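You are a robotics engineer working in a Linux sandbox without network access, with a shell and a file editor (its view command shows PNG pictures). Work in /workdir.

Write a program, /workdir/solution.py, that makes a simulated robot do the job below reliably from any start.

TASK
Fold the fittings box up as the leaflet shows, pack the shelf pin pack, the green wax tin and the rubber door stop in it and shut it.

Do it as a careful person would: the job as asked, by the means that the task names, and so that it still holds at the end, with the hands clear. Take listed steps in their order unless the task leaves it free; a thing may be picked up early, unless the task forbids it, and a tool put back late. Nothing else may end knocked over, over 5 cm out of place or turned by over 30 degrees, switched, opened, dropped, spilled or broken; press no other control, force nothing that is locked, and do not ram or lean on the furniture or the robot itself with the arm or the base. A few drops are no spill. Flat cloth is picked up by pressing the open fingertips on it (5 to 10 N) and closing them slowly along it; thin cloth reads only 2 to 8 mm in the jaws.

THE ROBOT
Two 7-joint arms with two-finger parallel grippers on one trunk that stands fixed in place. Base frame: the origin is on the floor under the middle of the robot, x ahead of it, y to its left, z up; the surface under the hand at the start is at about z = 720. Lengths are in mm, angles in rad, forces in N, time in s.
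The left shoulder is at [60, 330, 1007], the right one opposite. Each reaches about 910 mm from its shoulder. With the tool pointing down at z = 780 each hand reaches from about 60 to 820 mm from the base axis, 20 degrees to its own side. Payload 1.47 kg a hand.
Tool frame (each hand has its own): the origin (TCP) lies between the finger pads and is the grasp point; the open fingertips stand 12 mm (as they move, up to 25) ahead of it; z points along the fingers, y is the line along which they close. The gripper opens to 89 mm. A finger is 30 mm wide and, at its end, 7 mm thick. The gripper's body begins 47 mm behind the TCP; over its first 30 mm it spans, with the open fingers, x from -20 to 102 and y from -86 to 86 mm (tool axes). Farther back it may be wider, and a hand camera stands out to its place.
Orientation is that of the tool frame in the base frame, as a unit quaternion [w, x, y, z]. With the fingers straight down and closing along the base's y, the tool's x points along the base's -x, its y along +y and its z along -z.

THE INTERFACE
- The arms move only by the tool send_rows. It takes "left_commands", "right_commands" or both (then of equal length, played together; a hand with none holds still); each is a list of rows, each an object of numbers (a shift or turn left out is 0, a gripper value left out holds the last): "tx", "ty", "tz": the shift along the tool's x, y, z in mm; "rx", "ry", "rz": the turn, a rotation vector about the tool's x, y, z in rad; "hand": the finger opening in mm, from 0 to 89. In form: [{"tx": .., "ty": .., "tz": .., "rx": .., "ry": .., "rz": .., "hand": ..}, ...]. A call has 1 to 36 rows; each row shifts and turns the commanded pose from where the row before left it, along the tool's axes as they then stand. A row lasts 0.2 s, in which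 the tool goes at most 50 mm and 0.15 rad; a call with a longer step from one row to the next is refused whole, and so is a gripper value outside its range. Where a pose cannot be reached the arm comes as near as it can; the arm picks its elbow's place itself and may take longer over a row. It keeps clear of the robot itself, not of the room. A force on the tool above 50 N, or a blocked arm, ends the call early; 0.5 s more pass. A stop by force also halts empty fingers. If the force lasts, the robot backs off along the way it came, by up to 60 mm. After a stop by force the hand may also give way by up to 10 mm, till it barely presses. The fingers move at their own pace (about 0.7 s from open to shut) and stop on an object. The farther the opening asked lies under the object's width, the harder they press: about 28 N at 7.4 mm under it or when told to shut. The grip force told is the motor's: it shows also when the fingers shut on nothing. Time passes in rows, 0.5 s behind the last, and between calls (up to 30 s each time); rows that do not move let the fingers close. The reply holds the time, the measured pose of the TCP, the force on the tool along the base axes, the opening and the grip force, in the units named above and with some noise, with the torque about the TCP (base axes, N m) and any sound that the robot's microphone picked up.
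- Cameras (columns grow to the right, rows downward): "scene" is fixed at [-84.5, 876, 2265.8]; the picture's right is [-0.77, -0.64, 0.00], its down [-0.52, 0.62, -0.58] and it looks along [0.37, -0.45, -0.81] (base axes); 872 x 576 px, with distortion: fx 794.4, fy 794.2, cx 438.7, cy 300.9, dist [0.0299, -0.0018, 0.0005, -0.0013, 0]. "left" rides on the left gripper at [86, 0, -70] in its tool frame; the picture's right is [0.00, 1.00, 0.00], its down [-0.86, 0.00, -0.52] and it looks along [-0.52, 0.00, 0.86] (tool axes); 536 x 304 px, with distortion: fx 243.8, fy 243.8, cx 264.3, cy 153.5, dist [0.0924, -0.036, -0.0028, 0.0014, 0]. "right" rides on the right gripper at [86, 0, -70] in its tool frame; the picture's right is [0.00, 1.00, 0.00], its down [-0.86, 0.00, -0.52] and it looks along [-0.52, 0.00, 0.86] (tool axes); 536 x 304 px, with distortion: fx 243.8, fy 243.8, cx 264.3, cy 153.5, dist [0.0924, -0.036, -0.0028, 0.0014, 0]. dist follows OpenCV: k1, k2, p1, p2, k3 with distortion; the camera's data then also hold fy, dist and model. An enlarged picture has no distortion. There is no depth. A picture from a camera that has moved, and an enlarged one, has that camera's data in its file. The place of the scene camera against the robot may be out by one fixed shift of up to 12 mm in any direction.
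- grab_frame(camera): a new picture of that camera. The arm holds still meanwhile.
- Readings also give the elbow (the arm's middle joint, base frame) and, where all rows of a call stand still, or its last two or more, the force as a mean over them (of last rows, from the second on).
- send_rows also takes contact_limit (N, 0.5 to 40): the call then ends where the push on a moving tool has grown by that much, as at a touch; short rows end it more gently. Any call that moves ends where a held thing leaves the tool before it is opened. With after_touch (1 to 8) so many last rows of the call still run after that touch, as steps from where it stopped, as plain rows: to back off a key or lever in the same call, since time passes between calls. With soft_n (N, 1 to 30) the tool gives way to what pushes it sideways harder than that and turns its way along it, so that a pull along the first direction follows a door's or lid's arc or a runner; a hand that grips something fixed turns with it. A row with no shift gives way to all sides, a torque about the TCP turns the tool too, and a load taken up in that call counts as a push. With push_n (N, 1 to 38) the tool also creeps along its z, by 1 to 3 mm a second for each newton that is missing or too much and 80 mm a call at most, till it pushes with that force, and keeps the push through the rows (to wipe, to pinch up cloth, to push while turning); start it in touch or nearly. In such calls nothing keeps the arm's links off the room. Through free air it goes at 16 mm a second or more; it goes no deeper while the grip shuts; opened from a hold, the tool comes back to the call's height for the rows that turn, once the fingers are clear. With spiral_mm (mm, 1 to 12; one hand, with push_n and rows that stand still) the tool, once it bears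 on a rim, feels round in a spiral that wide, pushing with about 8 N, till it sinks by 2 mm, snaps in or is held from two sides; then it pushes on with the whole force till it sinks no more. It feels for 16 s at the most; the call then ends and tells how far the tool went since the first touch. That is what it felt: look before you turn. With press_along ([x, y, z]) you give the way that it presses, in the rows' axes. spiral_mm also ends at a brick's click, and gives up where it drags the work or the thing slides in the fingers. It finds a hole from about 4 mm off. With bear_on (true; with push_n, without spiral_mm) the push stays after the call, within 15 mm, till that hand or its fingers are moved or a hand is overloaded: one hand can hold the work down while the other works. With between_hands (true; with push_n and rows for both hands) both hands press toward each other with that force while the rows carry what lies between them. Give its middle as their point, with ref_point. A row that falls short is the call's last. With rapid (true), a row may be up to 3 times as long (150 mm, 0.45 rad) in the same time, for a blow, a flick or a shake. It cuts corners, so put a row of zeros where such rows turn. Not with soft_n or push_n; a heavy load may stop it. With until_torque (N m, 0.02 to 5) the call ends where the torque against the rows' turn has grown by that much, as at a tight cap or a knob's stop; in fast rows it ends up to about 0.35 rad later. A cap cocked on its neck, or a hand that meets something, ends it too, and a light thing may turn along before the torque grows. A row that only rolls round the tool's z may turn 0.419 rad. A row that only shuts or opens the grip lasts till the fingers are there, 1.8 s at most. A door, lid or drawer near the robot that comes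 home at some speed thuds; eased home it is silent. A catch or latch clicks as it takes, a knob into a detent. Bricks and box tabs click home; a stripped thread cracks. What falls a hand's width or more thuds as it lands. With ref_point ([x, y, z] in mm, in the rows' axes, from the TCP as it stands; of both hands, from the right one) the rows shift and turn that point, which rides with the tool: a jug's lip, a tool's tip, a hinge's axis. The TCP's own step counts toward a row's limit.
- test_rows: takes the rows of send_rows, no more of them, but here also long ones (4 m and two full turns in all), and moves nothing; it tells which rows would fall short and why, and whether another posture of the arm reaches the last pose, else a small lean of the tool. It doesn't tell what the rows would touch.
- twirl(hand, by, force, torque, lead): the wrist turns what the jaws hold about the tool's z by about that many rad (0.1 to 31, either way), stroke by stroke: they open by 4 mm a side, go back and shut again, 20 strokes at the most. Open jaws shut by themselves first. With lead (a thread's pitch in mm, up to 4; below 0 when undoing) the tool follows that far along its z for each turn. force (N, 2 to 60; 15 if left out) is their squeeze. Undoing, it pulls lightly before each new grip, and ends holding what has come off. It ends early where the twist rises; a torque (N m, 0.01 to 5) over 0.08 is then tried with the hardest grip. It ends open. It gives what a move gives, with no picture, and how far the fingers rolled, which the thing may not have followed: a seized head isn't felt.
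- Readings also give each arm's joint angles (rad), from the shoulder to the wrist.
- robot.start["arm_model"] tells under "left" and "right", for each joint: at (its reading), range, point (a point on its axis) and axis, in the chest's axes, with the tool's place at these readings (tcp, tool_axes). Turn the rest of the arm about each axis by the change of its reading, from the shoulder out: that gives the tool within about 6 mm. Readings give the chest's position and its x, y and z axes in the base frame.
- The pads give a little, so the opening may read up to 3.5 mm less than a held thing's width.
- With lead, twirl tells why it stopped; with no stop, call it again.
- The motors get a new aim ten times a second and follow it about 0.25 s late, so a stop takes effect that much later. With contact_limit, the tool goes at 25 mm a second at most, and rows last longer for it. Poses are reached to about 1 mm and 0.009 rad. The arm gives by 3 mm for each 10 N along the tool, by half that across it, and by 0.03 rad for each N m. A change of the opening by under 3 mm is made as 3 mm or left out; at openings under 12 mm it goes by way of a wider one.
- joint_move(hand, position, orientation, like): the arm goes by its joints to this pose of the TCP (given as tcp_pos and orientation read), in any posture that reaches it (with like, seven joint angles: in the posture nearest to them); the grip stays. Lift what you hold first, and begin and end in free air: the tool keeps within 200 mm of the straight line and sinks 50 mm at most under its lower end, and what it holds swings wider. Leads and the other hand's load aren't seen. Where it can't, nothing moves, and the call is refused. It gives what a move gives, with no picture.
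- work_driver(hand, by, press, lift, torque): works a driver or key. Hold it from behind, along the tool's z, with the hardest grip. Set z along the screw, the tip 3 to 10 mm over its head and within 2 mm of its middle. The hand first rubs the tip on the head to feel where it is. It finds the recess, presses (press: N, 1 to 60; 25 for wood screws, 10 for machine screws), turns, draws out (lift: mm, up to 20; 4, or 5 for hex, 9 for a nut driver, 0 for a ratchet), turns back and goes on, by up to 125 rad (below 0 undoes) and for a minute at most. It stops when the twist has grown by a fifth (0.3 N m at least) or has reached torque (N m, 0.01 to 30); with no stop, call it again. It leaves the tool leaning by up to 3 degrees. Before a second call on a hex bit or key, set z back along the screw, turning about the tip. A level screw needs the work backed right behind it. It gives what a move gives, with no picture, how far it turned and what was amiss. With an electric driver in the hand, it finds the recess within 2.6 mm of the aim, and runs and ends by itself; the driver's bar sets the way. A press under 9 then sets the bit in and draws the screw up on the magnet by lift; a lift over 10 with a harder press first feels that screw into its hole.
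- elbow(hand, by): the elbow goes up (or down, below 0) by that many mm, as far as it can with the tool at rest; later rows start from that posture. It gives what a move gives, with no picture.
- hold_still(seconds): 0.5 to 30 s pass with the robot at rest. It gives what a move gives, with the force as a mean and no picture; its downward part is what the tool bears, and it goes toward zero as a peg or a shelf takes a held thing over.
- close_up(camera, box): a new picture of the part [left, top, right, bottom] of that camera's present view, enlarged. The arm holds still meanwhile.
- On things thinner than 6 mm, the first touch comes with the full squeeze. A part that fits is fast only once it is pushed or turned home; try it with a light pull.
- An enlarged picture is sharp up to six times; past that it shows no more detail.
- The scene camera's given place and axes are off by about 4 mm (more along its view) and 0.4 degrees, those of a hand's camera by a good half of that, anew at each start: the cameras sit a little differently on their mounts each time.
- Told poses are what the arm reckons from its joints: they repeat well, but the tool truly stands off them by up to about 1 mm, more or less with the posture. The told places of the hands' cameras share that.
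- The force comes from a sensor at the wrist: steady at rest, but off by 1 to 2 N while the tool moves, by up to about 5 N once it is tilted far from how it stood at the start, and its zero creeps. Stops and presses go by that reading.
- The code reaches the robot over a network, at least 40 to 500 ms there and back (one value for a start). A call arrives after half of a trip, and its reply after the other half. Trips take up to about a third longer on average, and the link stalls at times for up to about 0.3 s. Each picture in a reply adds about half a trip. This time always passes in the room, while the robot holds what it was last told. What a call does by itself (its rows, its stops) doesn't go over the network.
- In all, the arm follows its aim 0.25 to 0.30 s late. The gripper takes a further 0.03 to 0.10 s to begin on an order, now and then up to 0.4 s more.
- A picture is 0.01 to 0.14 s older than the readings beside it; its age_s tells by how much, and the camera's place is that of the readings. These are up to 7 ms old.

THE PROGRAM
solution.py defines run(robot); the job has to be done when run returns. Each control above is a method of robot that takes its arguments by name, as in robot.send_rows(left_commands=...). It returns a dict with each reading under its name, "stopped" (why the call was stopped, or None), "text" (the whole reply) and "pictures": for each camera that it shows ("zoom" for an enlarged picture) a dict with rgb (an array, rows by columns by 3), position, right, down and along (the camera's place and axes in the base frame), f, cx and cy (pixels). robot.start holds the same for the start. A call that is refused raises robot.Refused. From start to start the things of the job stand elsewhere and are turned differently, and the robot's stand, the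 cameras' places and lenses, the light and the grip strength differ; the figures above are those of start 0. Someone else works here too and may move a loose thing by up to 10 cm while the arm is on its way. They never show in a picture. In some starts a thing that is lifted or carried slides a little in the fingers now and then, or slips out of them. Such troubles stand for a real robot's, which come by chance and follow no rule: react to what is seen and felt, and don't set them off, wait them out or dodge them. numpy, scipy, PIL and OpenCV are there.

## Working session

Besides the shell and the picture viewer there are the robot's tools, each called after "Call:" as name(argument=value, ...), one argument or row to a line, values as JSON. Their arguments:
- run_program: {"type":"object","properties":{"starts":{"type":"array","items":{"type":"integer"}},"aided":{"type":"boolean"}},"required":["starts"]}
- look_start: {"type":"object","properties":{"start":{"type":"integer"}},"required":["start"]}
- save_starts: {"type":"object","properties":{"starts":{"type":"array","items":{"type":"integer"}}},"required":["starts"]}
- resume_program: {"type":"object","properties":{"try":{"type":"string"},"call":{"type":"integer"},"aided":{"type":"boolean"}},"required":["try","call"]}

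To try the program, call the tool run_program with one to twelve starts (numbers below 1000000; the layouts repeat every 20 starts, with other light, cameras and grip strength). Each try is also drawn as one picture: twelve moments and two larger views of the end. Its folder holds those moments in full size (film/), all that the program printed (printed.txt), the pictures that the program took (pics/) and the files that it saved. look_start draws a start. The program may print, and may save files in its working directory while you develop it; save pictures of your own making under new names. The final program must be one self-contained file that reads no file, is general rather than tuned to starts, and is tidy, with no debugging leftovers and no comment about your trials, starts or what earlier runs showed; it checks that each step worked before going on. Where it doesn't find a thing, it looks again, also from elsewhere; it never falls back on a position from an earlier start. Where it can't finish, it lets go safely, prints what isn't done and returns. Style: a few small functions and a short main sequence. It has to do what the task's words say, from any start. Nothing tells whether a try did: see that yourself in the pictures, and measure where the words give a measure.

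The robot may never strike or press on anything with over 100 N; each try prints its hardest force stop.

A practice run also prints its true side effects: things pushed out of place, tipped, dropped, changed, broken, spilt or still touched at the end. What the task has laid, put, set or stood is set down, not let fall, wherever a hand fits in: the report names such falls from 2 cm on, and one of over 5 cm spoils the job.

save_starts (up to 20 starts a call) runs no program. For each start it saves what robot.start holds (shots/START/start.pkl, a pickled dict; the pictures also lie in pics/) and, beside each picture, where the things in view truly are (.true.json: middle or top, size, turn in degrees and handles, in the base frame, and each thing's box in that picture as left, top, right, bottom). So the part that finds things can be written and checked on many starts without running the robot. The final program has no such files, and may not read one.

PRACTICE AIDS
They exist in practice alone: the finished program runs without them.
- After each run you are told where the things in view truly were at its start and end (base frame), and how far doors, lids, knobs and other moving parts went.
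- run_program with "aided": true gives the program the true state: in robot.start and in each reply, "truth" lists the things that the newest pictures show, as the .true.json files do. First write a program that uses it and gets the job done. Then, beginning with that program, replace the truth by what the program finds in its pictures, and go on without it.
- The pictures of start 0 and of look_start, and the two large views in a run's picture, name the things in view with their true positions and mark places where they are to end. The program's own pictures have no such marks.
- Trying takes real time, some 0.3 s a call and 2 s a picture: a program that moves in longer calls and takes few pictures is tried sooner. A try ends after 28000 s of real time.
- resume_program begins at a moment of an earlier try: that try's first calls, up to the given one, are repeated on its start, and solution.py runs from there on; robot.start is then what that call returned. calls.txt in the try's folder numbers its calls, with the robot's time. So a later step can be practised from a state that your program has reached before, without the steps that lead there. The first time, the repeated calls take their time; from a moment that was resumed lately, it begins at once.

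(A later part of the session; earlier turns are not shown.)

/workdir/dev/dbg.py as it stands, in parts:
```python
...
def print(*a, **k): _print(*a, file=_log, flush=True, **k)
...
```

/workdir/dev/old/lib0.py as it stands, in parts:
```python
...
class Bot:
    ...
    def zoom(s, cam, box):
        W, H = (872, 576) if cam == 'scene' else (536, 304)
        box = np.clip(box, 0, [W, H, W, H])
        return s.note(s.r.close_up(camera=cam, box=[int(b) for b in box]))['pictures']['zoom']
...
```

```bash
cd /workdir && grep -n -B14 -A40 "Trying to pack" runs/087_start28/log.txt | grep -v "travel:\|stand_by" | cut -c1-200; echo ======; grep -n -B10 -A30 "Trying to pack" runs/087_start34/log.txt | grep -v "travel:\|stand_by" | cut -c1-200; for s in 28 34; do cat runs/087_start$s/printed.txt; done
```

```text
373-[353] look:784<action:1084 grab_frame  
374-   spot pack 0.58 err [-1.  2.] 1
377-[356] look:784<action:1084 grab_frame  
378-   spot pack 0.87 err [1. 0.] 1
381-[359] pick_up:837<action:1086 grab_frame  
382-   spot pack 0.78 err [1. 0.] 1
383-[360] pick_up:844<action:1086 L(-111,-276,59.9) F(-1,1,0) w66.8   
384-[361] pick_up:845<action:1086 L(-111,-276,11.5) F(-1,1,0) w66.8   
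385-[362] pick_up:846<action:1086 L(-111,-276,12.2) F(-1,1,-0) w44.5  pack=(652,256,735,159,0) 
386-[363] set_down:856<action:1087 L(-108,-264,73.7) F(-1,1,-0) w38.7  pack=(654,258,733,161,0) STOP stopped in row 5 (left hand): the held thing left the tool; the commanded pose is now the measured 
387:Trying to pack the shelf pin pack: stopped in row 5 (left hand): the held thing left the tool; the commanded pose is now the measured one
388-[364] release:293<let_go:800 L(-109,-265,150.0) F(-1,0,-0) w38.7   
389-[365] release:293<let_go:800 R(94,401,208.0) F(0,-0,-0) w88.9   
394-[370] look:784<done:1090 grab_frame  
395-   fit 0.72 err [-1.   0.4] -0.3 
400-[375] look:784<action:1084 grab_frame  
401-   spot pack 0.59 err [-2.  0.] -2
404-[378] look:784<action:1084 grab_frame  
405-   spot pack 0.87 err [0. 0.] -2
408-[381] pick_up:837<action:1086 grab_frame  
409-   spot pack 0.77 err [2. 0.] 1
410-[382] pick_up:844<action:1086 L(-113,-278,60.1) F(-1,1,0) w67.1  pack=(629,303,733,163,0) 
411-[383] pick_up:845<action:1086 L(-114,-277,30.6) F(-0,1,2) w67.1   STOP stopped in row 9 (left hand): the force on the tool changed by as much as was asked; the commanded pose now li
412:Trying to pack the shelf pin pack: stopped in row 9 (left hand): the force on the tool changed by as much as was asked; the commanded pose now lies on the row's line, as far along as the tool got
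413-[384] release:293<let_go:800 L(-113,-279,150.6) F(-1,1,0) w67.1   
414-[385] release:293<let_go:800 R(93,401,208.1) F(0,-0,0) w88.9   
419-[390] look:784<done:1090 grab_frame  
420-   fit 0.72 err [-1.4  0.4] 0.0 
425-[395] look:784<action:1084 grab_frame  
426-   spot pack 0.83 err [1. 2.] 2
429-[398] look:784<action:1084 grab_frame  
430-   spot pack 0.87 err [1. 0.] -1
433-[401] pick_up:837<action:1086 grab_frame  
434-   spot pack 0.77 err [1. 0.] -1
435-[402] pick_up:844<action:1086 L(-87,-324,60.0) F(-1,0,0) w67.1   
436-[403] pick_up:845<action:1086 L(-88,-324,11.8) F(-1,1,0) w67.1   
437-[404] pick_up:846<action:1086 L(-87,-324,12.2) F(-2,1,-1) w44.5  pack=(628,305,735,162,0) 
438-[405] set_down:856<action:1087 L(-39,-1,73.5) F(-1,-0,-1) w44.5  pack=(583,-17,796,90,0) 
439-[406] set_down:859<action:1087 L(-40,-1,13.2) F(-1,0,0) w44.5  pack=(583,-17,736,90,0) STOP stopped in row 18 (left hand): the force on the tool changed by as much as was asked; the commanded pose
440-[407] set_down:862<action:1087 L(-40,-2,109.8) F(-1,0,-0) w58.8   
446-[413] look:784<done:1090 grab_frame  
447-   fit 0.72 err [-0.6  0.4] -0.3 
450-   spot pack 0.84 err [-1. -1.] 0
======
379-[357] look:784<action:1084 grab_frame  
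380-   spot pack 0.76 err [3. 2.] -2
383-[360] pick_up:837<action:1086 grab_frame  
384-   spot pack 0.78 err [1. 0.] 1
385-[361] pick_up:844<action:1086 L(-122,-218,60.4) F(-1,1,1) w66.8   
386-[362] pick_up:845<action:1086 L(-122,-217,13.2) F(-1,1,0) w66.8   
387-[363] pick_up:846<action:1086 L(-122,-217,13.0) F(-1,1,-0) w44.5  pack=(667,194,735,147,0) 
388-[364] set_down:856<action:1087 L(-82,-109,75.4) F(-1,1,-0) w38.7  pack=(640,126,733,129,0) STOP stopped in row 11 (left hand): the held thing left the tool; the commanded pose is now the measured 
389:Trying to pack the shelf pin pack: stopped in row 11 (left hand): the held thing left the tool; the commanded pose is now the measured one
390-[365] release:293<let_go:800 L(-82,-110,150.3) F(-1,1,-0) w38.7   
391-[366] release:293<let_go:800 R(85,401,207.5) F(0,0,-0) w88.4   
396-[371] look:784<done:1090 grab_frame  
397-   fit 0.72 err [-2.  1.] 0.0 
402-[376] look:784<action:1084 grab_frame  
403-   spot pack 0.48 err [4. 0.] 3
406-[379] look:784<action:1084 grab_frame  
407-   spot pack 0.88 err [4. 2.] -3
410-[382] pick_up:837<action:1086 grab_frame  
411-   spot pack 0.77 err [2. 0.] -3
412-[383] pick_up:844<action:1086 L(-98,-149,60.2) F(-1,1,1) w66.4   
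413-[384] pick_up:845<action:1086 L(-99,-149,12.7) F(-1,1,0) w66.4   
414-[385] pick_up:846<action:1086 L(-98,-148,12.8) F(-1,1,-1) w44.9  pack=(641,127,735,125,0) 
415-[386] set_down:856<action:1087 L(-41,-2,75.1) F(-0,0,-1) w44.9  pack=(583,-18,798,89,0) 
416-[387] set_down:859<action:1087 L(-39,-2,13.0) F(-0,0,0) w44.5  box=(543,-22,721,179,0) pack=(582,-18,736,90,0) STOP stopped in row 18 (left hand): the force on the tool changed by as much as was a
417-[388] set_down:862<action:1087 L(-40,-3,110.1) F(-0,1,-0) w58.8   
```

```bash
cd /workdir && for s in 44 33 34 36 37 28; do echo "== $s"; grep "raise_front\|crease_inner\|roll_front\|pinch_front\|action:104[14]\|heard" runs/087_start$s/log.txt | sed 's/ R([^)]*) F([^)]*)//; s/<action:[0-9]*//; s/<fold_front:[0-9]*//' | cut -c1-150; done
```

```text
== 44
[213] travel:266 L(5,-183,115.4) F(-0,-0,0)   
[214] travel:267 L(5,-184,114.7) F(-0,-0,0)   
[215] travel:269 L(5,-184,20.6) F(-0,-1,-0)   
[216] action:1041 L(5,-185,4.4) F(-0,-0,-0)   
[217] action:1041 L(5,-183,0.1) F(0,-1,3)   
[218] action:1041 L(6,-178,0.0) F(2,-6,6)   
[219] action:1041 L(5,-176,0.1) F(1,-14,6)   
[220] action:1041 L(5,-176,0.1) F(1,-15,7)   
[221] action:1044 L(5,-167,28.6) F(-0,-14,5)  inner_wall=16 wall_top=22 
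[222] action:1044 L(5,-141,43.8) F(3,-7,12)  inner_wall=62 wall_top=18 
[223] action:1044 L(5,-188,14.7) F(0,-0,0)  inner_wall=27 wall_top=6 
[224] raise_front:457 L(-19,-184,5.7) F(0,0,-0)   
[225] raise_front:458 L(-21,-81,57.7) F(0,-2,1)  front_wall=84 inner_wall=35 wall_top=12 
[226] raise_front:459 L(-20,-75,60.5) F(-0,-1,3)  front_wall=90 
[227] raise_front:460 L(-21,-74,50.0) F(2,-1,28)  front_wall=83 inner_wall=39 wall_top=68 
[228] raise_front:462 L(-21,-75,47.6) F(2,-2,27)  front_wall=80 inner_wall=29 Lfront_ear=96 Lside=92 wall_top=85 
[229] crease_inner_wall:472 L(-21,-51,32.4) F(-2,2,7)  front_wall=86 inner_wall=57 Lfront_ear=91 wall_top=80 
[230] crease_inner_wall:472 L(-20,-49,23.3) F(-2,4,6)  front_wall=88 inner_wall=58 Lfront_ear=90 wall_top=96 
[231] crease_inner_wall:473 L(-21,-87,97.6) F(-0,0,0) w85.2  front_wall=51 inner_wall=30 Rfront_ear=89 wall_top=49 
[232] roll_front:496 L(-20,-86,56.0) F(0,0,0) w85.2   
[233] roll_front:497 L(-21,-47,53.6) F(0,-4,3) w86.5  front_wall=87 Rfront_ear=90 
[234] roll_front:498 L(-21,-62,23.8) F(1,-7,5) w33.2  front_wall=90 inner_wall=45 Lfront_ear=90 wall_top=83 
[235] roll_front:500 L(-20,-71,22.5) F(4,-0,3) w15.5  front_wall=88 inner_wall=84 Lfront_ear=90 wall_top=82 
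[236] pinch_front:510 L(-22,-70,10.9) F(-2,5,2) w17.1  inner_wall=90 wall_top=78 
[237] pinch_front:510 L(-22,-73,8.8) F(-1,-1,3) w9.3  front_wall=90 inner_wall=109 wall_top=71 
   >> heard: click, click
== 33
[241] travel:266 L(3,-183,115.4) F(-0,-0,0)   
[242] travel:267 L(3,-183,114.7) F(-0,-0,0)   
[243] travel:269 L(3,-184,20.3) F(-0,0,-0)   
[244] action:1041 L(4,-184,4.7) F(0,-0,0)   
[245] action:1041 L(3,-182,0.2) F(-0,-0,2)   
[246] action:1041 L(3,-177,0.2) F(-1,-7,5)   
[247] action:1041 L(3,-177,0.5) F(0,-15,4)   
[248] action:1044 L(3,-165,30.8) F(-1,-13,4)  front_wall=1 inner_wall=15 wall_top=24 
[249] action:1044 L(2,-139,47.3) F(3,-8,16)  front_wall=-0 wall_top=63 
[250] action:1044 L(3,-188,15.5) F(-0,0,-0)  inner_wall=2 wall_top=27 
[251] raise_front:457 L(-22,-183,6.1) F(-0,-0,-0)   
[252] raise_front:458 L(-23,-80,57.2) F(0,-2,0)  front_wall=81 inner_wall=5 wall_top=41 
[253] raise_front:459 L(-23,-73,60.0) F(-1,-0,2)  front_wall=88 wall_top=42 
[254] raise_front:460 L(-23,-73,47.2) F(-0,0,24)  inner_wall=4 wall_top=92 
[255] raise_front:462 L(-23,-73,46.8) F(-1,0,26)  wall_top=95 
[256] crease_inner_wall:472 L(-23,-49,31.2) F(-1,2,10)  inner_wall=34 wall_top=98 
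[257] crease_inner_wall:472 L(-22,-47,28.2) F(-1,3,12)  inner_wall=38 
[258] crease_inner_wall:473 L(-22,-86,97.5) F(-1,0,-0) w85.3  front_wall=51 inner_wall=17 wall_top=56 
[259] roll_front:496 L(-23,-85,56.5) F(-0,0,-0) w85.3   
[260] roll_front:497 L(-23,-46,53.3) F(-0,-5,3) w86.4  front_wall=90 
[261] roll_front:498 L(-24,-61,24.9) F(0,-7,5) w34.7  front_wall=91 inner_wall=27 Lfront_ear=90 Rfront_ear=90 wall_top=96 
[262] roll_front:500 L(-24,-72,22.1) F(3,-1,4) w14.3  front_wall=89 inner_wall=91 Lfront_ear=90 Rfront_ear=90 wall_top=77 
[263] pinch_front:510 L(-24,-73,9.2) F(-1,-1,3) w9.2  front_wall=90 inner_wall=109 wall_top=71 
   >> heard: click, click
== 34
[193] travel:266 L(1,-185,115.4) F(-1,1,0)   
[194] travel:267 L(-1,-184,114.5) F(-1,1,-0)   
[195] travel:269 L(-0,-185,20.9) F(-1,1,-0)   
[196] action:1041 L(-0,-185,4.6) F(-1,1,0)   
[197] action:1041 L(-0,-184,0.6) F(2,-1,3)   
[198] action:1041 L(-0,-178,0.8) F(1,-5,5)   
[199] action:1041 L(-0,-177,0.7) F(-0,-13,3)   
[200] action:1041 L(-0,-177,0.7) F(2,-15,4)   
[201] action:1044 L(-1,-166,30.8) F(-0,-13,4)  inner_wall=16 wall_top=24 
[202] action:1044 L(-1,-141,45.1) F(2,-7,10)  inner_wall=55 wall_top=24 
[203] action:1044 L(-0,-187,16.0) F(-0,0,-0)  inner_wall=24 wall_top=9 
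[204] raise_front:457 L(-26,-184,5.9) F(1,-1,0)   
[205] raise_front:458 L(-24,-80,58.2) F(1,-3,1)  front_wall=84 inner_wall=30 wall_top=14 
[206] raise_front:459 L(-24,-73,61.8) F(-0,-1,2)  front_wall=90 inner_wall=31 
[207] raise_front:460 L(-25,-75,48.7) F(1,-1,24)  front_wall=82 inner_wall=27 wall_top=85 
[208] raise_front:462 L(-25,-75,48.3) F(-0,-1,26)  front_wall=82 inner_wall=23 wall_top=89 
[209] crease_inner_wall:472 L(-23,-50,33.4) F(-0,2,7)  front_wall=87 inner_wall=45 wall_top=90 
[210] crease_inner_wall:472 L(-23,-47,26.5) F(-1,5,8)  front_wall=88 inner_wall=49 wall_top=98 
[211] crease_inner_wall:473 L(-24,-88,98.0) F(1,-1,0) w84.8  front_wall=51 inner_wall=26 wall_top=53 
[212] roll_front:496 L(-25,-85,57.6) F(1,-1,-0) w84.8   
[213] roll_front:497 L(-24,-47,54.9) F(1,-5,2) w86.1  front_wall=88 
[214] roll_front:498 L(-23,-61,24.8) F(1,-5,3) w34.5  front_wall=90 inner_wall=37 Rfront_ear=90 wall_top=88 
[215] roll_front:500 L(-23,-70,23.7) F(1,5,2) w18.5  front_wall=89 inner_wall=62 wall_top=96 
[216] pinch_front:510 L(-24,-69,9.2) F(-2,7,-0) w18.9  inner_wall=85 wall_top=81 
[217] pinch_front:510 L(-25,-71,9.7) F(-2,3,1) w14.8  inner_wall=99 wall_top=73 
[218] pinch_front:510 L(-24,-73,9.5) F(-1,-0,2) w9.6  front_wall=90 inner_wall=109 wall_top=71 
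   >> heard: click, click
== 36
[196] travel:266 L(2,-185,114.9) F(-0,-0,-0)   
[197] travel:267 L(2,-184,114.7) F(0,-0,0)   
[198] travel:269 L(2,-184,21.1) F(0,0,0)   
[199] action:1041 L(2,-184,4.4) F(-0,-0,-0)   
[200] action:1041 L(2,-184,0.2) F(-0,1,1)   
[201] action:1041 L(3,-178,0.1) F(1,-5,6)   
[202] action:1041 L(3,-177,0.4) F(1,-13,5)   
[203] action:1041 L(3,-177,0.4) F(2,-15,6)   
[204] action:1044 L(2,-166,30.0) F(-0,-13,5)  inner_wall=16 wall_top=24 
[205] action:1044 L(2,-141,40.2) F(1,-4,5)  inner_wall=62 wall_top=21 
[206] action:1044 L(3,-187,14.8) F(-0,0,0)  inner_wall=29 wall_top=9 
[207] raise_front:457 L(-22,-182,5.8) F(0,-0,-0)   
[208] raise_front:458 L(-22,-79,58.3) F(-0,-3,1)  front_wall=84 inner_wall=34 wall_top=13 
[209] raise_front:459 L(-22,-72,61.9) F(1,-1,3)  front_wall=90 
[210] raise_front:460 L(-22,-73,47.6) F(0,-1,24)  front_wall=80 wall_top=82 
[211] raise_front:462 L(-22,-73,47.5) F(-0,-2,25)  inner_wall=33 wall_top=83 
[212] crease_inner_wall:472 L(-21,-49,32.4) F(0,1,6)  front_wall=86 inner_wall=52 
[213] crease_inner_wall:472 L(-21,-48,24.8) F(-0,3,6)  front_wall=88 inner_wall=53 wall_top=96 
[214] crease_inner_wall:473 L(-22,-86,99.1) F(-0,0,-0) w85.0  front_wall=50 inner_wall=29 wall_top=50 
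[215] roll_front:496 L(-22,-84,58.4) F(0,0,0) w85.0   
[216] roll_front:497 L(-22,-47,55.2) F(2,-6,3) w87.0  front_wall=90 Lfront_ear=90 
[217] roll_front:498 L(-23,-62,27.2) F(-0,-6,6) w34.7  inner_wall=41 wall_top=80 
[218] roll_front:500 L(-22,-72,23.7) F(3,-1,3) w14.0  front_wall=89 inner_wall=94 wall_top=76 
[219] pinch_front:510 L(-23,-71,11.2) F(-1,2,3) w14.0  inner_wall=100 wall_top=72 
[220] pinch_front:510 L(-24,-73,11.4) F(-0,-2,5) w9.4  front_wall=90 inner_wall=109 wall_top=71 
   >> heard: click, click
== 37
[196] travel:266 L(-0,-184,115.6) F(-0,0,-0)   
[197] travel:267 L(-1,-186,115.1) F(-0,0,-0)   
[198] travel:269 L(-0,-185,20.9) F(-0,-0,-0)   
[199] action:1041 L(0,-185,4.5) F(-0,0,-0)   
[200] action:1041 L(-2,-185,0.1) F(-0,-0,1)   
[201] action:1041 L(0,-178,0.0) F(2,-6,6)   
[202] action:1041 L(0,-177,-0.2) F(0,-13,4)   
[203] action:1041 L(0,-177,-0.2) F(1,-15,5)   
[204] action:1044 L(3,-166,30.7) F(-1,-13,5)  inner_wall=16 wall_top=25 
[205] action:1044 L(3,-141,44.5) F(2,-6,12)  inner_wall=59 wall_top=22 
[206] action:1044 L(3,-189,15.0) F(0,0,-0)  inner_wall=26 wall_top=8 
[207] raise_front:457 L(-23,-185,5.8) F(0,-0,-0)   
[208] raise_front:458 L(-22,-81,57.8) F(1,-2,1)  front_wall=83 inner_wall=34 Rfront_ear=89 wall_top=15 
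[209] raise_front:459 L(-23,-75,60.8) F(1,-1,3)  front_wall=89 
[210] raise_front:460 L(-23,-75,48.0) F(0,-1,24)  front_wall=82 inner_wall=32 wall_top=83 
[211] raise_front:462 L(-23,-76,47.5) F(0,-1,26)  inner_wall=28 wall_top=87 
[212] crease_inner_wall:472 L(-21,-51,31.3) F(-0,2,8)  front_wall=87 inner_wall=49 wall_top=88 
[213] crease_inner_wall:472 L(-21,-50,24.7) F(0,4,7)  front_wall=88 inner_wall=52 wall_top=97 
[214] crease_inner_wall:473 L(-22,-87,97.2) F(-0,-0,-0) w84.4  front_wall=51 inner_wall=28 Rfront_ear=88 wall_top=52 
[215] roll_front:496 L(-22,-85,56.5) F(0,-0,-1) w84.4   
[216] roll_front:497 L(-23,-48,53.9) F(0,-5,3) w85.5  front_wall=88 Rfront_ear=90 
[217] roll_front:498 L(-22,-62,23.7) F(-0,-5,3) w34.9  front_wall=90 inner_wall=41 wall_top=85 
[218] roll_front:500 L(-20,-72,23.0) F(3,-2,4) w14.0  front_wall=89 inner_wall=92 wall_top=77 
[219] pinch_front:510 L(-22,-74,9.4) F(-1,-1,4) w9.2  front_wall=90 inner_wall=109 wall_top=71 
   >> heard: click, click
== 28
[197] travel:266 L(1,-183,115.1) F(-2,1,0)   
[198] travel:267 L(1,-183,115.6) F(-2,1,1)   
[199] travel:269 L(2,-184,20.9) F(-2,1,0)   
[200] action:1041 L(1,-184,5.4) F(-2,1,0)   
[201] action:1041 L(0,-184,0.1) F(1,-2,3)   
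[202] action:1041 L(2,-178,0.3) F(3,-7,6)   
[203] action:1041 L(2,-177,0.2) F(1,-14,5)   
[204] action:1041 L(2,-176,0.3) F(2,-17,7)   
[205] action:1044 L(2,-165,30.4) F(1,-14,6)  inner_wall=16 wall_top=24 
[206] action:1044 L(1,-141,39.6) F(1,-5,4)  inner_wall=62 wall_top=22 
[207] action:1044 L(1,-188,14.9) F(0,-0,0)  inner_wall=27 wall_top=8 
[208] raise_front:457 L(-23,-183,5.3) F(2,-2,-1)   
[209] raise_front:458 L(-22,-80,56.8) F(2,-4,-0)  front_wall=84 inner_wall=34 wall_top=14 
[210] raise_front:459 L(-22,-74,60.5) F(-1,-2,3)  front_wall=90 
[211] raise_front:460 L(-22,-74,47.6) F(1,-0,25)  front_wall=81 inner_wall=31 wall_top=85 
[212] raise_front:462 L(-22,-74,47.5) F(2,-1,27)  inner_wall=29 Lfront_ear=89 wall_top=86 
[213] crease_inner_wall:472 L(-21,-49,32.5) F(0,1,7)  front_wall=86 inner_wall=52 wall_top=85 
[214] crease_inner_wall:472 L(-21,-48,24.2) F(0,3,7)  front_wall=88 inner_wall=53 wall_top=97 
[215] crease_inner_wall:473 L(-22,-84,98.0) F(2,-1,-0) w84.8  front_wall=51 inner_wall=29 Rfront_ear=89 wall_top=51 
[216] roll_front:496 L(-23,-85,56.2) F(3,-2,-1) w84.8   
[217] roll_front:497 L(-23,-46,53.9) F(3,-8,2) w86.1  front_wall=90 Lfront_ear=90 Rfront_ear=90 
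[218] roll_front:498 L(-23,-61,24.7) F(1,-7,4) w34.3  inner_wall=43 wall_top=83 
[219] roll_front:500 L(-23,-73,21.9) F(3,-3,2) w10.9  front_wall=90 inner_wall=107 wall_top=70 
   >> heard: click, click
```

View /workdir/runs/087_start55/film.png

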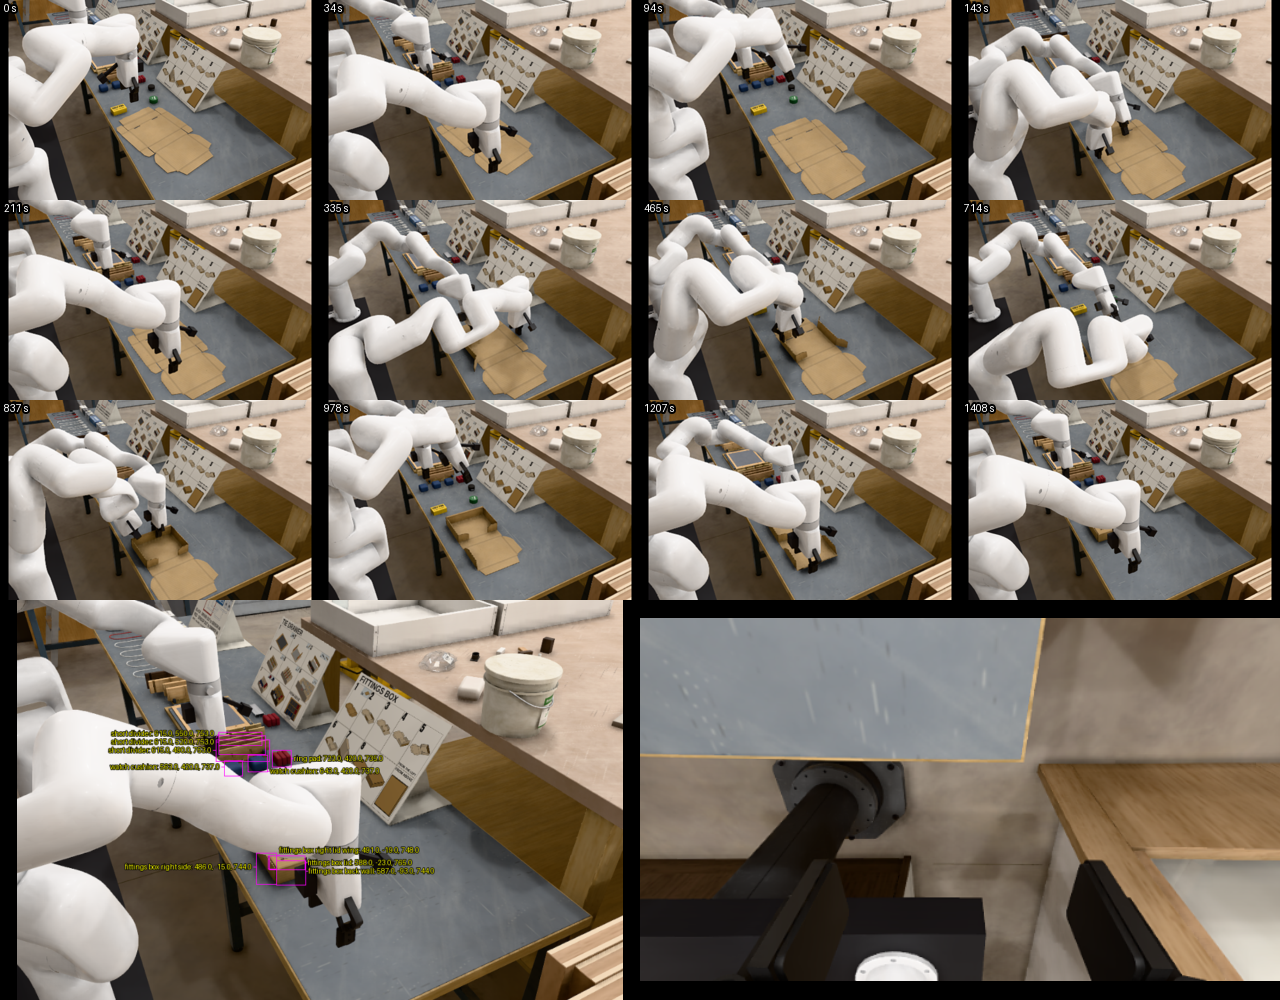

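```bash
cd /workdir && ls view | head -50; ls pics | head; ls runs | head -12; ls runs/001*/pics runs/002*/pics 2>/dev/null | head -40
```

```text
blank.png
g1.png
g2.png
s.png
scenes0.png
scenes1.png
scenes2.png
scenes3.png
scenes4.png
tops.png
z.png
z8.png
002_start1
003_start1
004_start1
005_start1
006_start1
007_start1
008_start1
009_start1
010_start1
011_start1
012_start1
013_start1
runs/002_start1/pics:
000_left.json
000_left.png
000_right.json
000_right.png
000_scene.json
000_scene.png
001_zoom.json
001_zoom.png
002_zoom.json
002_zoom.png
003_zoom.json
003_zoom.png
004_zoom.json
004_zoom.png
005_zoom.json
005_zoom.png
006_zoom.json
006_zoom.png
007_zoom.json
007_zoom.png
008_zoom.json
008_zoom.png
```

```bash
cd /workdir && python3 -c "
from PIL import Image
import glob
fs=sorted(glob.glob('runs/002_start1/pics/*zoom.png'))
for f in fs: print(f, Image.open(f).size)
ims=[Image.open(f).convert('RGB') for f in fs]
W=640
ims=[i.resize((W,int(i.height*W/i.width))) for i in ims]
H=max(i.height for i in ims)
s=Image.new('RGB',(W*3,H*3))
for k,i in enumerate(ims[:9]): s.paste(i,((k%3)*W,(k//3)*H))
s.save('view/leaf.png')
"
```

```text
runs/002_start1/pics/001_zoom.png (872, 577)
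runs/002_start1/pics/002_zoom.png (872, 577)
runs/002_start1/pics/003_zoom.png (872, 577)
runs/002_start1/pics/004_zoom.png (872, 577)
runs/002_start1/pics/005_zoom.png (872, 577)
runs/002_start1/pics/006_zoom.png (872, 577)
runs/002_start1/pics/007_zoom.png (872, 577)
runs/002_start1/pics/008_zoom.png (872, 577)
```

View /workdir/view/leaf.png

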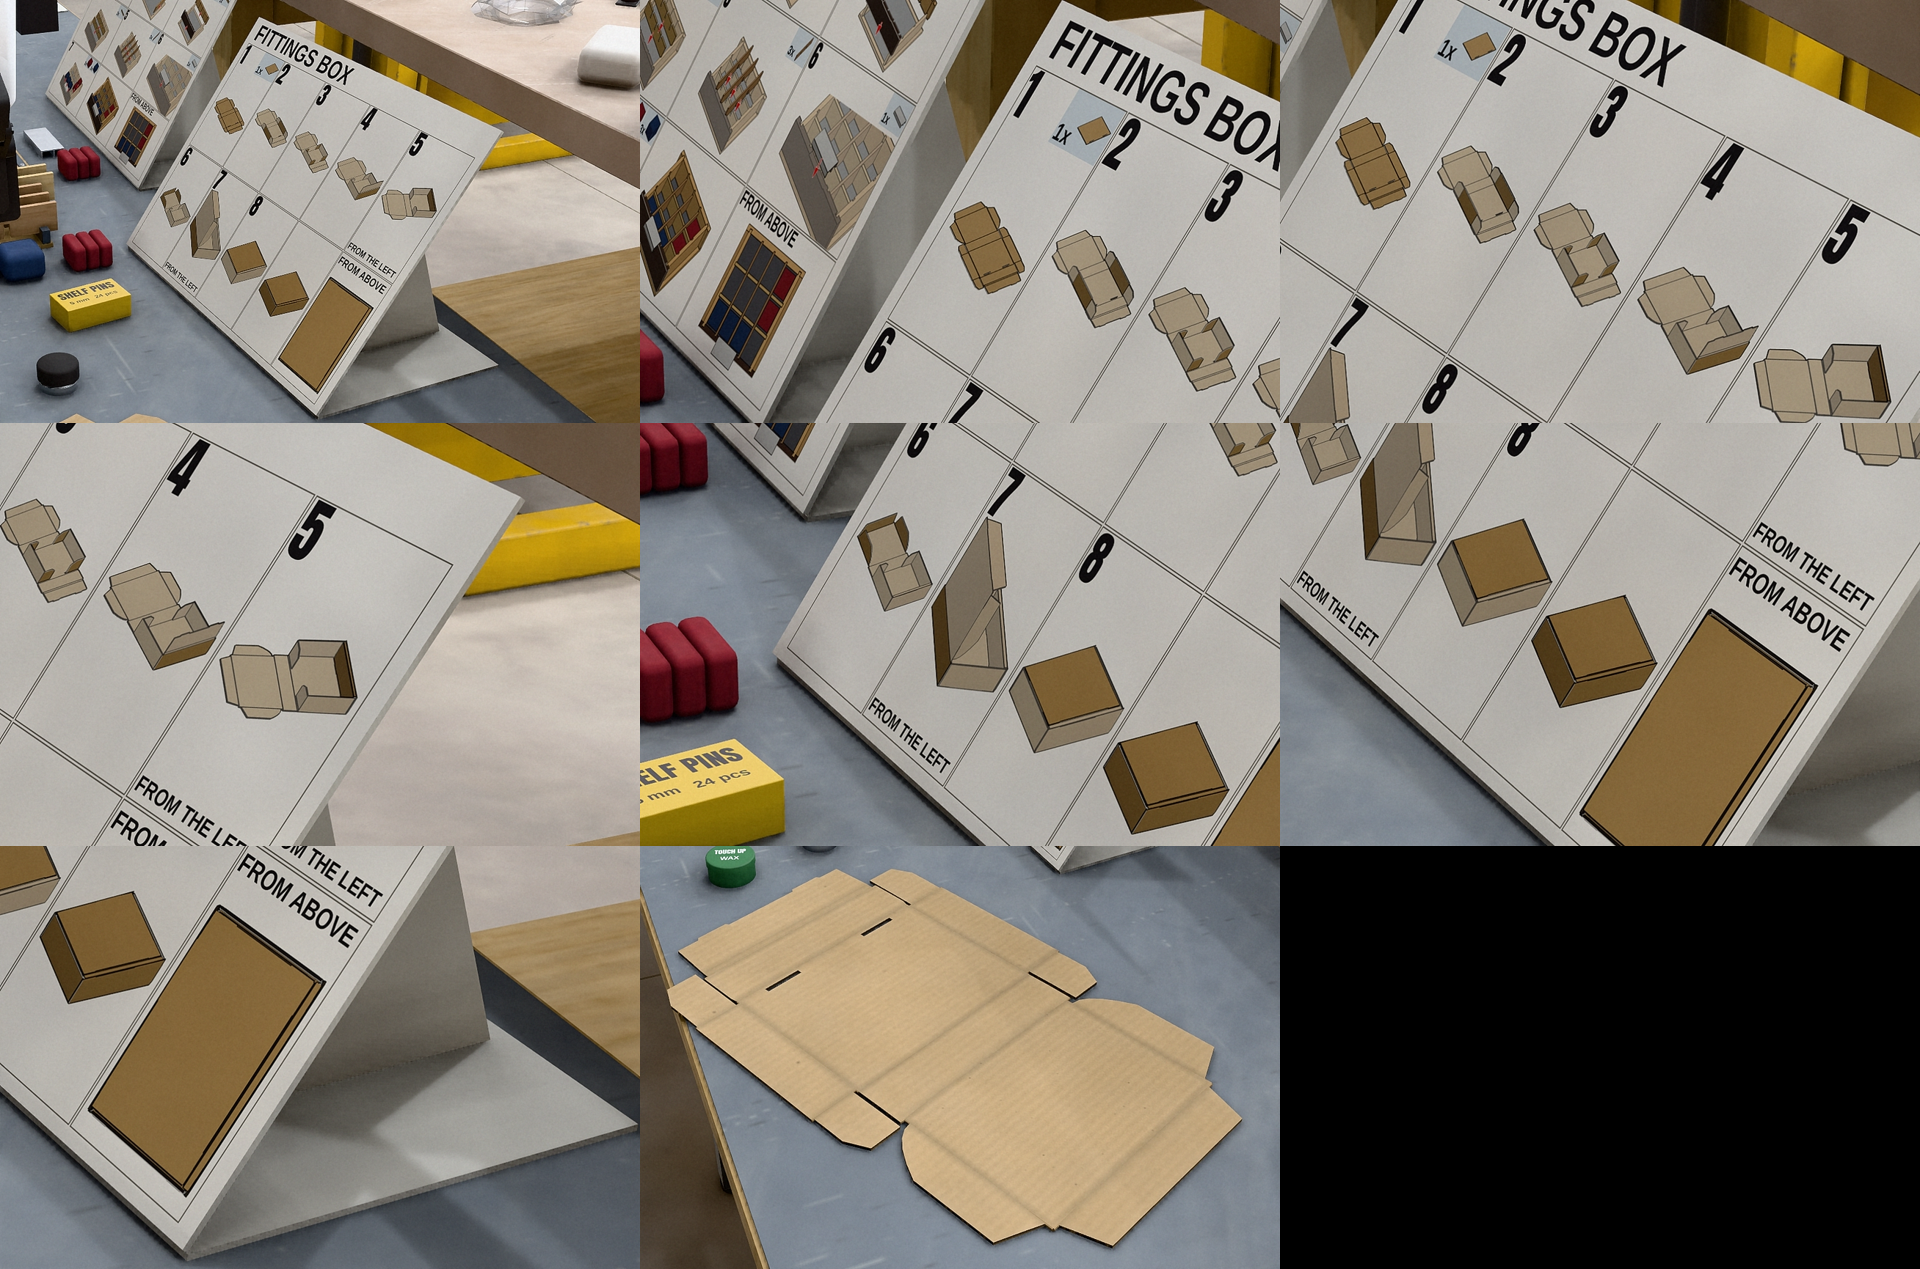

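```bash
cd /workdir && for s in 55 44 33 34 36 37 28; do echo "== $s"; grep "crease_back_wall\|swing_lid" runs/087_start$s/log.txt | sed 's/<action:[0-9]*//; s/<shut:[0-9]*//' | cut -c1-170; done | head -120
```

```text
== 55
[521] travel:266<crease_back_wall:548 L(-39,-68,47.8) F(1,-0,28) R(95,270,136.5) F(0,-1,-0) w88.7   
[522] travel:267<crease_back_wall:548 L(-39,-68,47.8) F(1,-0,28) R(95,260,130.5) F(0,-0,-0) w40.5   
[523] travel:269<crease_back_wall:548 L(-39,-68,47.8) F(1,-0,28) R(95,261,75.8) F(0,-0,-0) w40.5   
[524] crease_back_wall:549 L(-39,-68,47.8) F(1,-0,28) R(95,179,18.9) F(0,-1,-0) w40.5  inner_wall=86 
[525] crease_back_wall:550 L(-40,-67,47.8) F(1,-0,28) R(99,177,17.9) F(2,-1,3) w2.7  Rlid_wing=90 wall_top=93 
[526] crease_back_wall:551 L(-40,-67,47.7) F(0,0,28) R(97,62,102.8) F(2,2,-1) w3.2  inner_wall=85 lid=3 Rlid_wing=91 wall_top=94 
[527] crease_back_wall:552 L(-40,-67,47.7) F(0,0,27) R(97,135,259.3) F(0,0,0) w40.0  back_wall=33 
[528] travel:266<swing_lid:577 L(-40,-67,47.7) F(0,0,28) R(2,265,200.5) F(0,0,-0) w40.0  lid=-0 
[529] travel:267<swing_lid:577 L(-40,-67,47.7) F(0,0,28) R(3,266,199.8) F(0,0,0)   
[530] travel:269<swing_lid:577 L(-40,-67,47.7) F(0,0,27) R(2,266,166.8) F(-0,0,0)   
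[531] swing_lid:578 L(-40,-67,47.7) F(0,-0,28) R(2,266,56.2) F(0,0,0)   
[532] swing_lid:579 L(-40,-67,47.7) F(0,0,27) R(2,238,45.8) F(-0,0,0)   
[533] swing_lid:580 L(-40,-67,47.7) F(0,0,28) R(0,84,166.1) F(0,0,-0)  back_wall=84 lid=7 
[534] swing_lid:581 L(-40,-67,47.7) F(0,0,27) R(-0,73,83.0) F(0,1,2) w84.8  back_wall=91 Lback_ear=90 lid=28 Rback_ear=90 
[535] release:293<swing_lid:582 L(-39,-67,59.1) F(0,0,-0)  front_wall=89 
[536] swing_lid:583 L(-1,-129,79.6) F(-0,0,0)   
[537] swing_lid:584 R(-0,49,56.7) F(-1,0,2) w82.5  lid=65 box=(587,-16,721,180,0) pack=(630,-16,736,270,0) tin=(545,9,735,251,0) stop=(545,-47,738,330,0) 
== 44
[445] travel:266<crease_back_wall:548 L(-36,-70,48.2) F(0,0,27) R(99,269,136.5) F(-1,-2,-1) w88.3   
[446] travel:267<crease_back_wall:548 L(-36,-70,48.2) F(-0,0,27) R(99,259,130.6) F(-0,-2,-1) w39.7   
[447] travel:269<crease_back_wall:548 L(-36,-70,48.2) F(-0,-0,26) R(99,259,76.1) F(-1,-2,-1) w39.7   
[448] crease_back_wall:549 L(-36,-70,48.2) F(0,-0,27) R(99,178,18.7) F(-0,-2,-1) w39.7   
[449] crease_back_wall:550 L(-36,-70,48.2) F(0,0,27) R(98,177,18.5) F(-3,-1,3) w2.8  Rlid_wing=90 
[450] crease_back_wall:551 L(-36,-70,48.2) F(0,-0,27) R(98,61,103.4) F(-0,5,1) w2.8  lid=4 
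[451] crease_back_wall:552 L(-36,-70,48.2) F(0,-0,27) R(98,135,259.5) F(0,1,1) w40.0  back_wall=32 
[452] travel:266<swing_lid:577 L(-36,-70,48.2) F(1,-1,28) R(1,265,200.1) F(0,-0,-0) w40.0  lid=-0 
[453] travel:267<swing_lid:577 L(-36,-70,48.2) F(0,-0,27) R(1,264,200.4) F(-0,0,-0)   
[454] travel:269<swing_lid:577 L(-36,-70,48.2) F(0,-0,27) R(0,263,167.7) F(-0,0,-0)   
[455] swing_lid:578 L(-36,-70,48.2) F(0,-0,27) R(0,264,57.2) F(0,0,0)   
[456] swing_lid:579 L(-36,-70,48.2) F(0,-0,27) R(-0,237,46.3) F(0,0,0)   
[457] swing_lid:580 L(-36,-70,48.2) F(0,-0,27) R(3,82,165.8) F(-0,1,-0)  back_wall=85 lid=7 
[458] swing_lid:581 L(-36,-70,48.2) F(1,-0,27) R(2,71,84.1) F(-0,1,1) w85.6  back_wall=91 Lback_ear=90 lid=29 
[459] release:293<swing_lid:582 L(-36,-69,59.8) F(-0,0,0)   
[460] swing_lid:583 L(3,-130,80.2) F(-0,0,0)   
[461] swing_lid:584 R(0,48,56.7) F(-1,1,2) w83.1  lid=65 box=(544,-15,721,180,0) pack=(584,-14,736,91,0) tin=(500,11,735,248,0) stop=(501,-46,738,112,0) 
== 33
[471] travel:266<crease_back_wall:548 L(-40,-71,48.2) F(-0,-1,27) R(96,268,137.3) F(0,1,1) w88.7   
[472] travel:267<crease_back_wall:548 L(-40,-71,48.2) F(0,-1,27) R(96,259,129.7) F(-0,1,1) w39.4   
[473] travel:269<crease_back_wall:548 L(-40,-71,48.2) F(0,-1,27) R(96,259,75.4) F(-0,1,1) w39.4   
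[474] crease_back_wall:549 L(-40,-71,48.2) F(0,-1,27) R(97,178,18.2) F(-0,1,1) w39.4   
[475] crease_back_wall:550 L(-39,-71,48.2) F(0,-1,27) R(97,177,18.3) F(2,2,1) w3.1  Rlid_wing=90 
[476] crease_back_wall:551 L(-39,-70,48.2) F(-0,-0,27) R(97,61,102.2) F(0,1,-1) w2.7  lid=2 
[477] crease_back_wall:552 L(-39,-71,48.2) F(-0,-1,27) R(97,134,258.8) F(-0,-2,-1) w40.1  back_wall=33 
[478] travel:266<swing_lid:577 L(-39,-71,48.2) F(0,-1,27) R(1,264,200.0) F(0,-0,-0) w40.1  lid=-0 
[479] travel:267<swing_lid:577 L(-39,-71,48.2) F(-0,-0,27) R(-0,264,200.4) F(-0,-0,-0)   
[480] travel:269<swing_lid:577 L(-39,-71,48.2) F(-0,-1,27) R(-1,265,167.9) F(-0,-0,-0)   
[481] swing_lid:578 L(-39,-71,48.2) F(0,-1,27) R(-1,265,58.0) F(-0,-1,0)   
[482] swing_lid:579 L(-39,-71,48.2) F(-0,-1,27) R(-1,237,46.6) F(-0,-1,-0)   
[483] swing_lid:580 L(-39,-71,48.2) F(-0,-0,27) R(1,83,165.6) F(0,1,-1)  back_wall=84 lid=7 
[484] swing_lid:581 L(-39,-71,48.2) F(0,-1,27) R(0,71,83.8) F(-0,2,2) w85.7  back_wall=91 lid=28 Rback_ear=90 
[485] release:293<swing_lid:582 L(-39,-71,60.5) F(0,-0,-1)   
[486] swing_lid:583 L(2,-130,81.1) F(0,-0,-0)   
[487] swing_lid:584 R(0,46,56.4) F(1,1,1) w83.0  lid=65 box=(544,-18,721,181,0) pack=(586,-18,736,270,0) tin=(503,8,735,8,0) stop=(503,-46,738,177,0) 
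== 34
[450] travel:266<crease_back_wall:548 L(-39,-72,48.9) F(-1,0,26) R(100,266,136.4) F(-1,0,-0) w88.4   
[451] travel:267<crease_back_wall:548 L(-39,-72,48.9) F(-1,0,26) R(99,257,130.4) F(-0,-0,-1) w40.0   
[452] travel:269<crease_back_wall:548 L(-39,-72,48.9) F(-0,0,26) R(98,258,75.7) F(-0,0,-0) w40.0   
[453] crease_back_wall:549 L(-39,-72,48.9) F(-0,0,26) R(99,176,18.2) F(-0,0,-0) w40.0   
[454] crease_back_wall:550 L(-40,-72,48.9) F(-0,0,26) R(97,175,18.2) F(-2,-1,1) w2.9  Rlid_wing=90 
[455] crease_back_wall:551 L(-40,-72,48.8) F(1,-1,27) R(97,61,103.3) F(-1,2,-1) w3.2  lid=2 box=(542,-21,723,179,1) pack=(581,-18,738,89,1) stop=(497,-41,740,46,1) 
[456] crease_back_wall:552 L(-40,-71,48.9) F(1,-1,26) R(96,134,258.2) F(-0,-0,-0) w40.0  back_wall=32 box=(542,-21,721,179,0) pack=(581,-19,736,89,0) stop=(497,-42,738,46
[457] travel:266<swing_lid:577 L(-40,-71,48.9) F(1,-1,27) R(1,264,199.7) F(0,-0,-0) w40.0  lid=-0 
[458] travel:267<swing_lid:577 L(-40,-71,48.9) F(1,-0,26) R(2,264,200.3) F(0,-0,-0)   
[459] travel:269<swing_lid:577 L(-40,-71,48.9) F(1,-1,27) R(2,264,167.3) F(1,-0,0)   
[460] swing_lid:578 L(-40,-71,48.9) F(1,-1,26) R(2,264,56.7) F(0,-0,-0)   
[461] swing_lid:579 L(-40,-71,48.9) F(1,-0,26) R(2,236,45.4) F(0,-0,0)   
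[462] swing_lid:580 L(-40,-71,48.8) F(0,-0,26) R(-0,83,167.4) F(0,1,-1)  back_wall=85 lid=7 
[463] swing_lid:581 L(-40,-71,48.9) F(1,-0,26) R(1,71,84.8) F(1,2,2) w84.8  back_wall=91 lid=29 Rback_ear=90 
[464] release:293<swing_lid:582 L(-40,-71,60.2) F(-0,-0,-0)  lid=28 pack=(582,-17,736,89,0) tin=(500,12,735,268,0) 
[465] swing_lid:583 L(1,-130,80.6) F(-0,-0,0)  stop=(497,-40,738,46,0) 
[466] swing_lid:584 R(-0,52,58.8) F(-1,0,2) w82.4  lid=63 box=(542,-12,721,179,0) pack=(581,-10,736,90,0) tin=(499,19,735,268,0) stop=(497,-34,738,47,0) 
== 36
[432] travel:266<crease_back_wall:548 L(-38,-72,48.3) F(0,-0,29) R(99,267,136.8) F(-0,-0,0) w88.9   
[433] travel:267<crease_back_wall:548 L(-38,-72,48.3) F(0,-0,29) R(98,257,130.7) F(0,-0,-0) w39.8   
[434] travel:269<crease_back_wall:548 L(-38,-72,48.3) F(0,-0,28) R(99,258,75.6) F(0,-0,-0) w39.8   
[435] crease_back_wall:549 L(-38,-72,48.3) F(0,-1,28) R(99,176,18.3) F(0,-0,0) w39.8   
[436] crease_back_wall:550 L(-38,-72,48.3) F(1,-0,28) R(97,175,18.0) F(-3,-1,1) w3.1  Rlid_wing=90 
[437] crease_back_wall:551 L(-37,-72,48.3) F(1,-1,29) R(97,62,102.7) F(-2,3,-1) w2.7  lid=3 stop=(499,-43,740,320,1) 
[438] crease_back_wall:552 L(-37,-72,48.3) F(0,-1,28) R(95,133,258.2) F(-0,0,-1) w40.2  back_wall=32 stop=(499,-43,738,320,0) 
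[439] travel:266<swing_lid:577 L(-37,-72,48.3) F(1,-1,29) R(-3,263,199.9) F(0,-0,-0) w40.2  lid=-0 
[440] travel:267<swing_lid:577 L(-37,-72,48.3) F(1,-1,29) R(-3,263,199.9) F(-0,-0,-0)   
[441] travel:269<swing_lid:577 L(-37,-72,48.3) F(0,-1,29) R(-3,262,166.9) F(-0,-0,-0)   
[442] swing_lid:578 L(-37,-72,48.3) F(0,-1,29) R(-3,263,56.8) F(-0,0,0)   
[443] swing_lid:579 L(-37,-72,48.3) F(0,-1,29) R(-2,235,45.6) F(-0,0,-0)   
[444] swing_lid:580 L(-37,-72,48.3) F(1,-1,29) R(0,81,166.9) F(0,1,0)  back_wall=85 lid=7 
[445] swing_lid:581 L(-37,-72,48.3) F(0,-1,28) R(1,70,84.1) F(-0,1,3) w85.0  back_wall=91 Lback_ear=90 lid=29 Rback_ear=90 
[446] release:293<swing_lid:582 L(-37,-71,59.8) F(-0,0,0)   
[447] swing_lid:583 L(4,-130,80.4) F(0,-0,0)   
[448] swing_lid:584 R(2,46,57.6) F(0,1,2) w81.9  lid=66 box=(542,-15,721,180,0) pack=(582,-11,736,89,0) tin=(498,14,735,221,0) stop=(499,-40,738,320,0) 
== 37
[428] travel:266<crease_back_wall:548 L(-37,-71,48.0) F(1,-1,28) R(99,267,136.8) F(0,0,-0) w88.8   
[429] travel:267<crease_back_wall:548 L(-37,-71,48.0) F(1,-1,28) R(99,258,129.9) F(0,-0,-0) w40.0   
[430] travel:269<crease_back_wall:548 L(-37,-71,48.0) F(1,-0,28) R(99,258,75.7) F(0,-0,-0) w40.0   
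[431] crease_back_wall:549 L(-37,-71,48.0) F(1,-0,28) R(100,177,17.9) F(1,-0,-0) w40.0   
[432] crease_back_wall:550 L(-38,-71,48.0) F(1,-0,28) R(98,176,18.2) F(-1,1,-0) w2.8  Rlid_wing=89 
[433] crease_back_wall:551 L(-37,-72,47.9) F(1,-1,28) R(97,62,102.2) F(-0,3,-1) w2.8  back_wall=88 lid=2 
[434] crease_back_wall:552 L(-37,-72,47.9) F(0,-0,28) R(97,134,259.6) F(-0,-0,0) w40.0  back_wall=33 
[435] travel:266<swing_lid:577 L(-37,-72,47.9) F(1,-0,28) R(-3,263,199.9) F(-1,-0,1) w40.0  lid=-0 
[436] travel:267<swing_lid:577 L(-37,-72,47.9) F(1,-0,28) R(-3,263,200.1) F(-1,0,0)   
[437] travel:269<swing_lid:577 L(-37,-72,47.9) F(1,-0,28) R(-3,263,167.4) F(-0,-0,0)   
[438] swing_lid:578 L(-37,-72,47.9) F(0,-0,28) R(-4,263,57.2) F(-0,-0,0)   
[439] swing_lid:579 L(-37,-72,47.9) F(0,-0,28) R(-3,235,46.6) F(-0,0,0)   
[440] swing_lid:580 L(-37,-72,47.9) F(0,-0,28) R(-0,81,164.9) F(-0,1,-1)  back_wall=85 lid=7 
[441] swing_lid:581 L(-37,-72,47.9) F(0,-1,28) R(-0,71,83.0) F(-0,1,2) w85.5  back_wall=91 Lback_ear=90 lid=29 
[442] release:293<swing_lid:582 L(-37,-72,60.4) F(-0,-0,-0)   
[443] swing_lid:583 L(1,-130,80.4) F(0,-0,-0)  stop=(499,-48,738,161,0) 
[444] swing_lid:584 R(1,49,56.4) F(-0,1,1) w83.2  lid=65 box=(544,-15,721,180,0) pack=(582,-17,736,90,0) tin=(500,12,735,279,0) stop=(499,-43,738,162,0) 
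== 28
[469] travel:266<crease_back_wall:548 L(-38,-71,48.6) F(-1,1,26) R(100,267,136.8) F(-0,-0,-1) w88.9   
[470] travel:267<crease_back_wall:548 L(-38,-71,48.6) F(-0,-0,27) R(99,258,130.5) F(-0,-0,-1) w40.0   
[471] travel:269<crease_back_wall:548 L(-38,-71,48.6) F(0,-0,27) R(99,258,75.5) F(-0,-0,-1) w40.0   
[472] crease_back_wall:549 L(-38,-71,48.6) F(-0,-0,27) R(99,176,18.4) F(-0,-0,-1) w40.0   
[473] crease_back_wall:550 L(-39,-71,48.6) F(0,-0,27) R(98,175,18.0) F(-3,-1,2) w2.9  Rlid_wing=90 
[474] crease_back_wall:551 L(-39,-70,48.5) F(0,-0,27) R(97,61,102.0) F(-0,3,1) w2.9  lid=2 
[475] crease_back_wall:552 L(-39,-70,48.5) F(0,-0,27) R(97,134,259.1) F(-0,0,1) w40.0  back_wall=33 
[476] travel:266<swing_lid:577 L(-39,-70,48.5) F(0,-1,27) R(1,264,200.3) F(-0,-0,0) w40.0  lid=-0 
[477] travel:267<swing_lid:577 L(-39,-70,48.5) F(0,-0,27) R(2,264,200.5) F(-0,-0,0)   
[478] travel:269<swing_lid:577 L(-39,-70,48.5) F(1,-1,27) R(1,265,167.5) F(0,0,0)   
[479] swing_lid:578 L(-39,-70,48.6) F(1,-1,27) R(1,264,57.2) F(-0,-0,1)   
```

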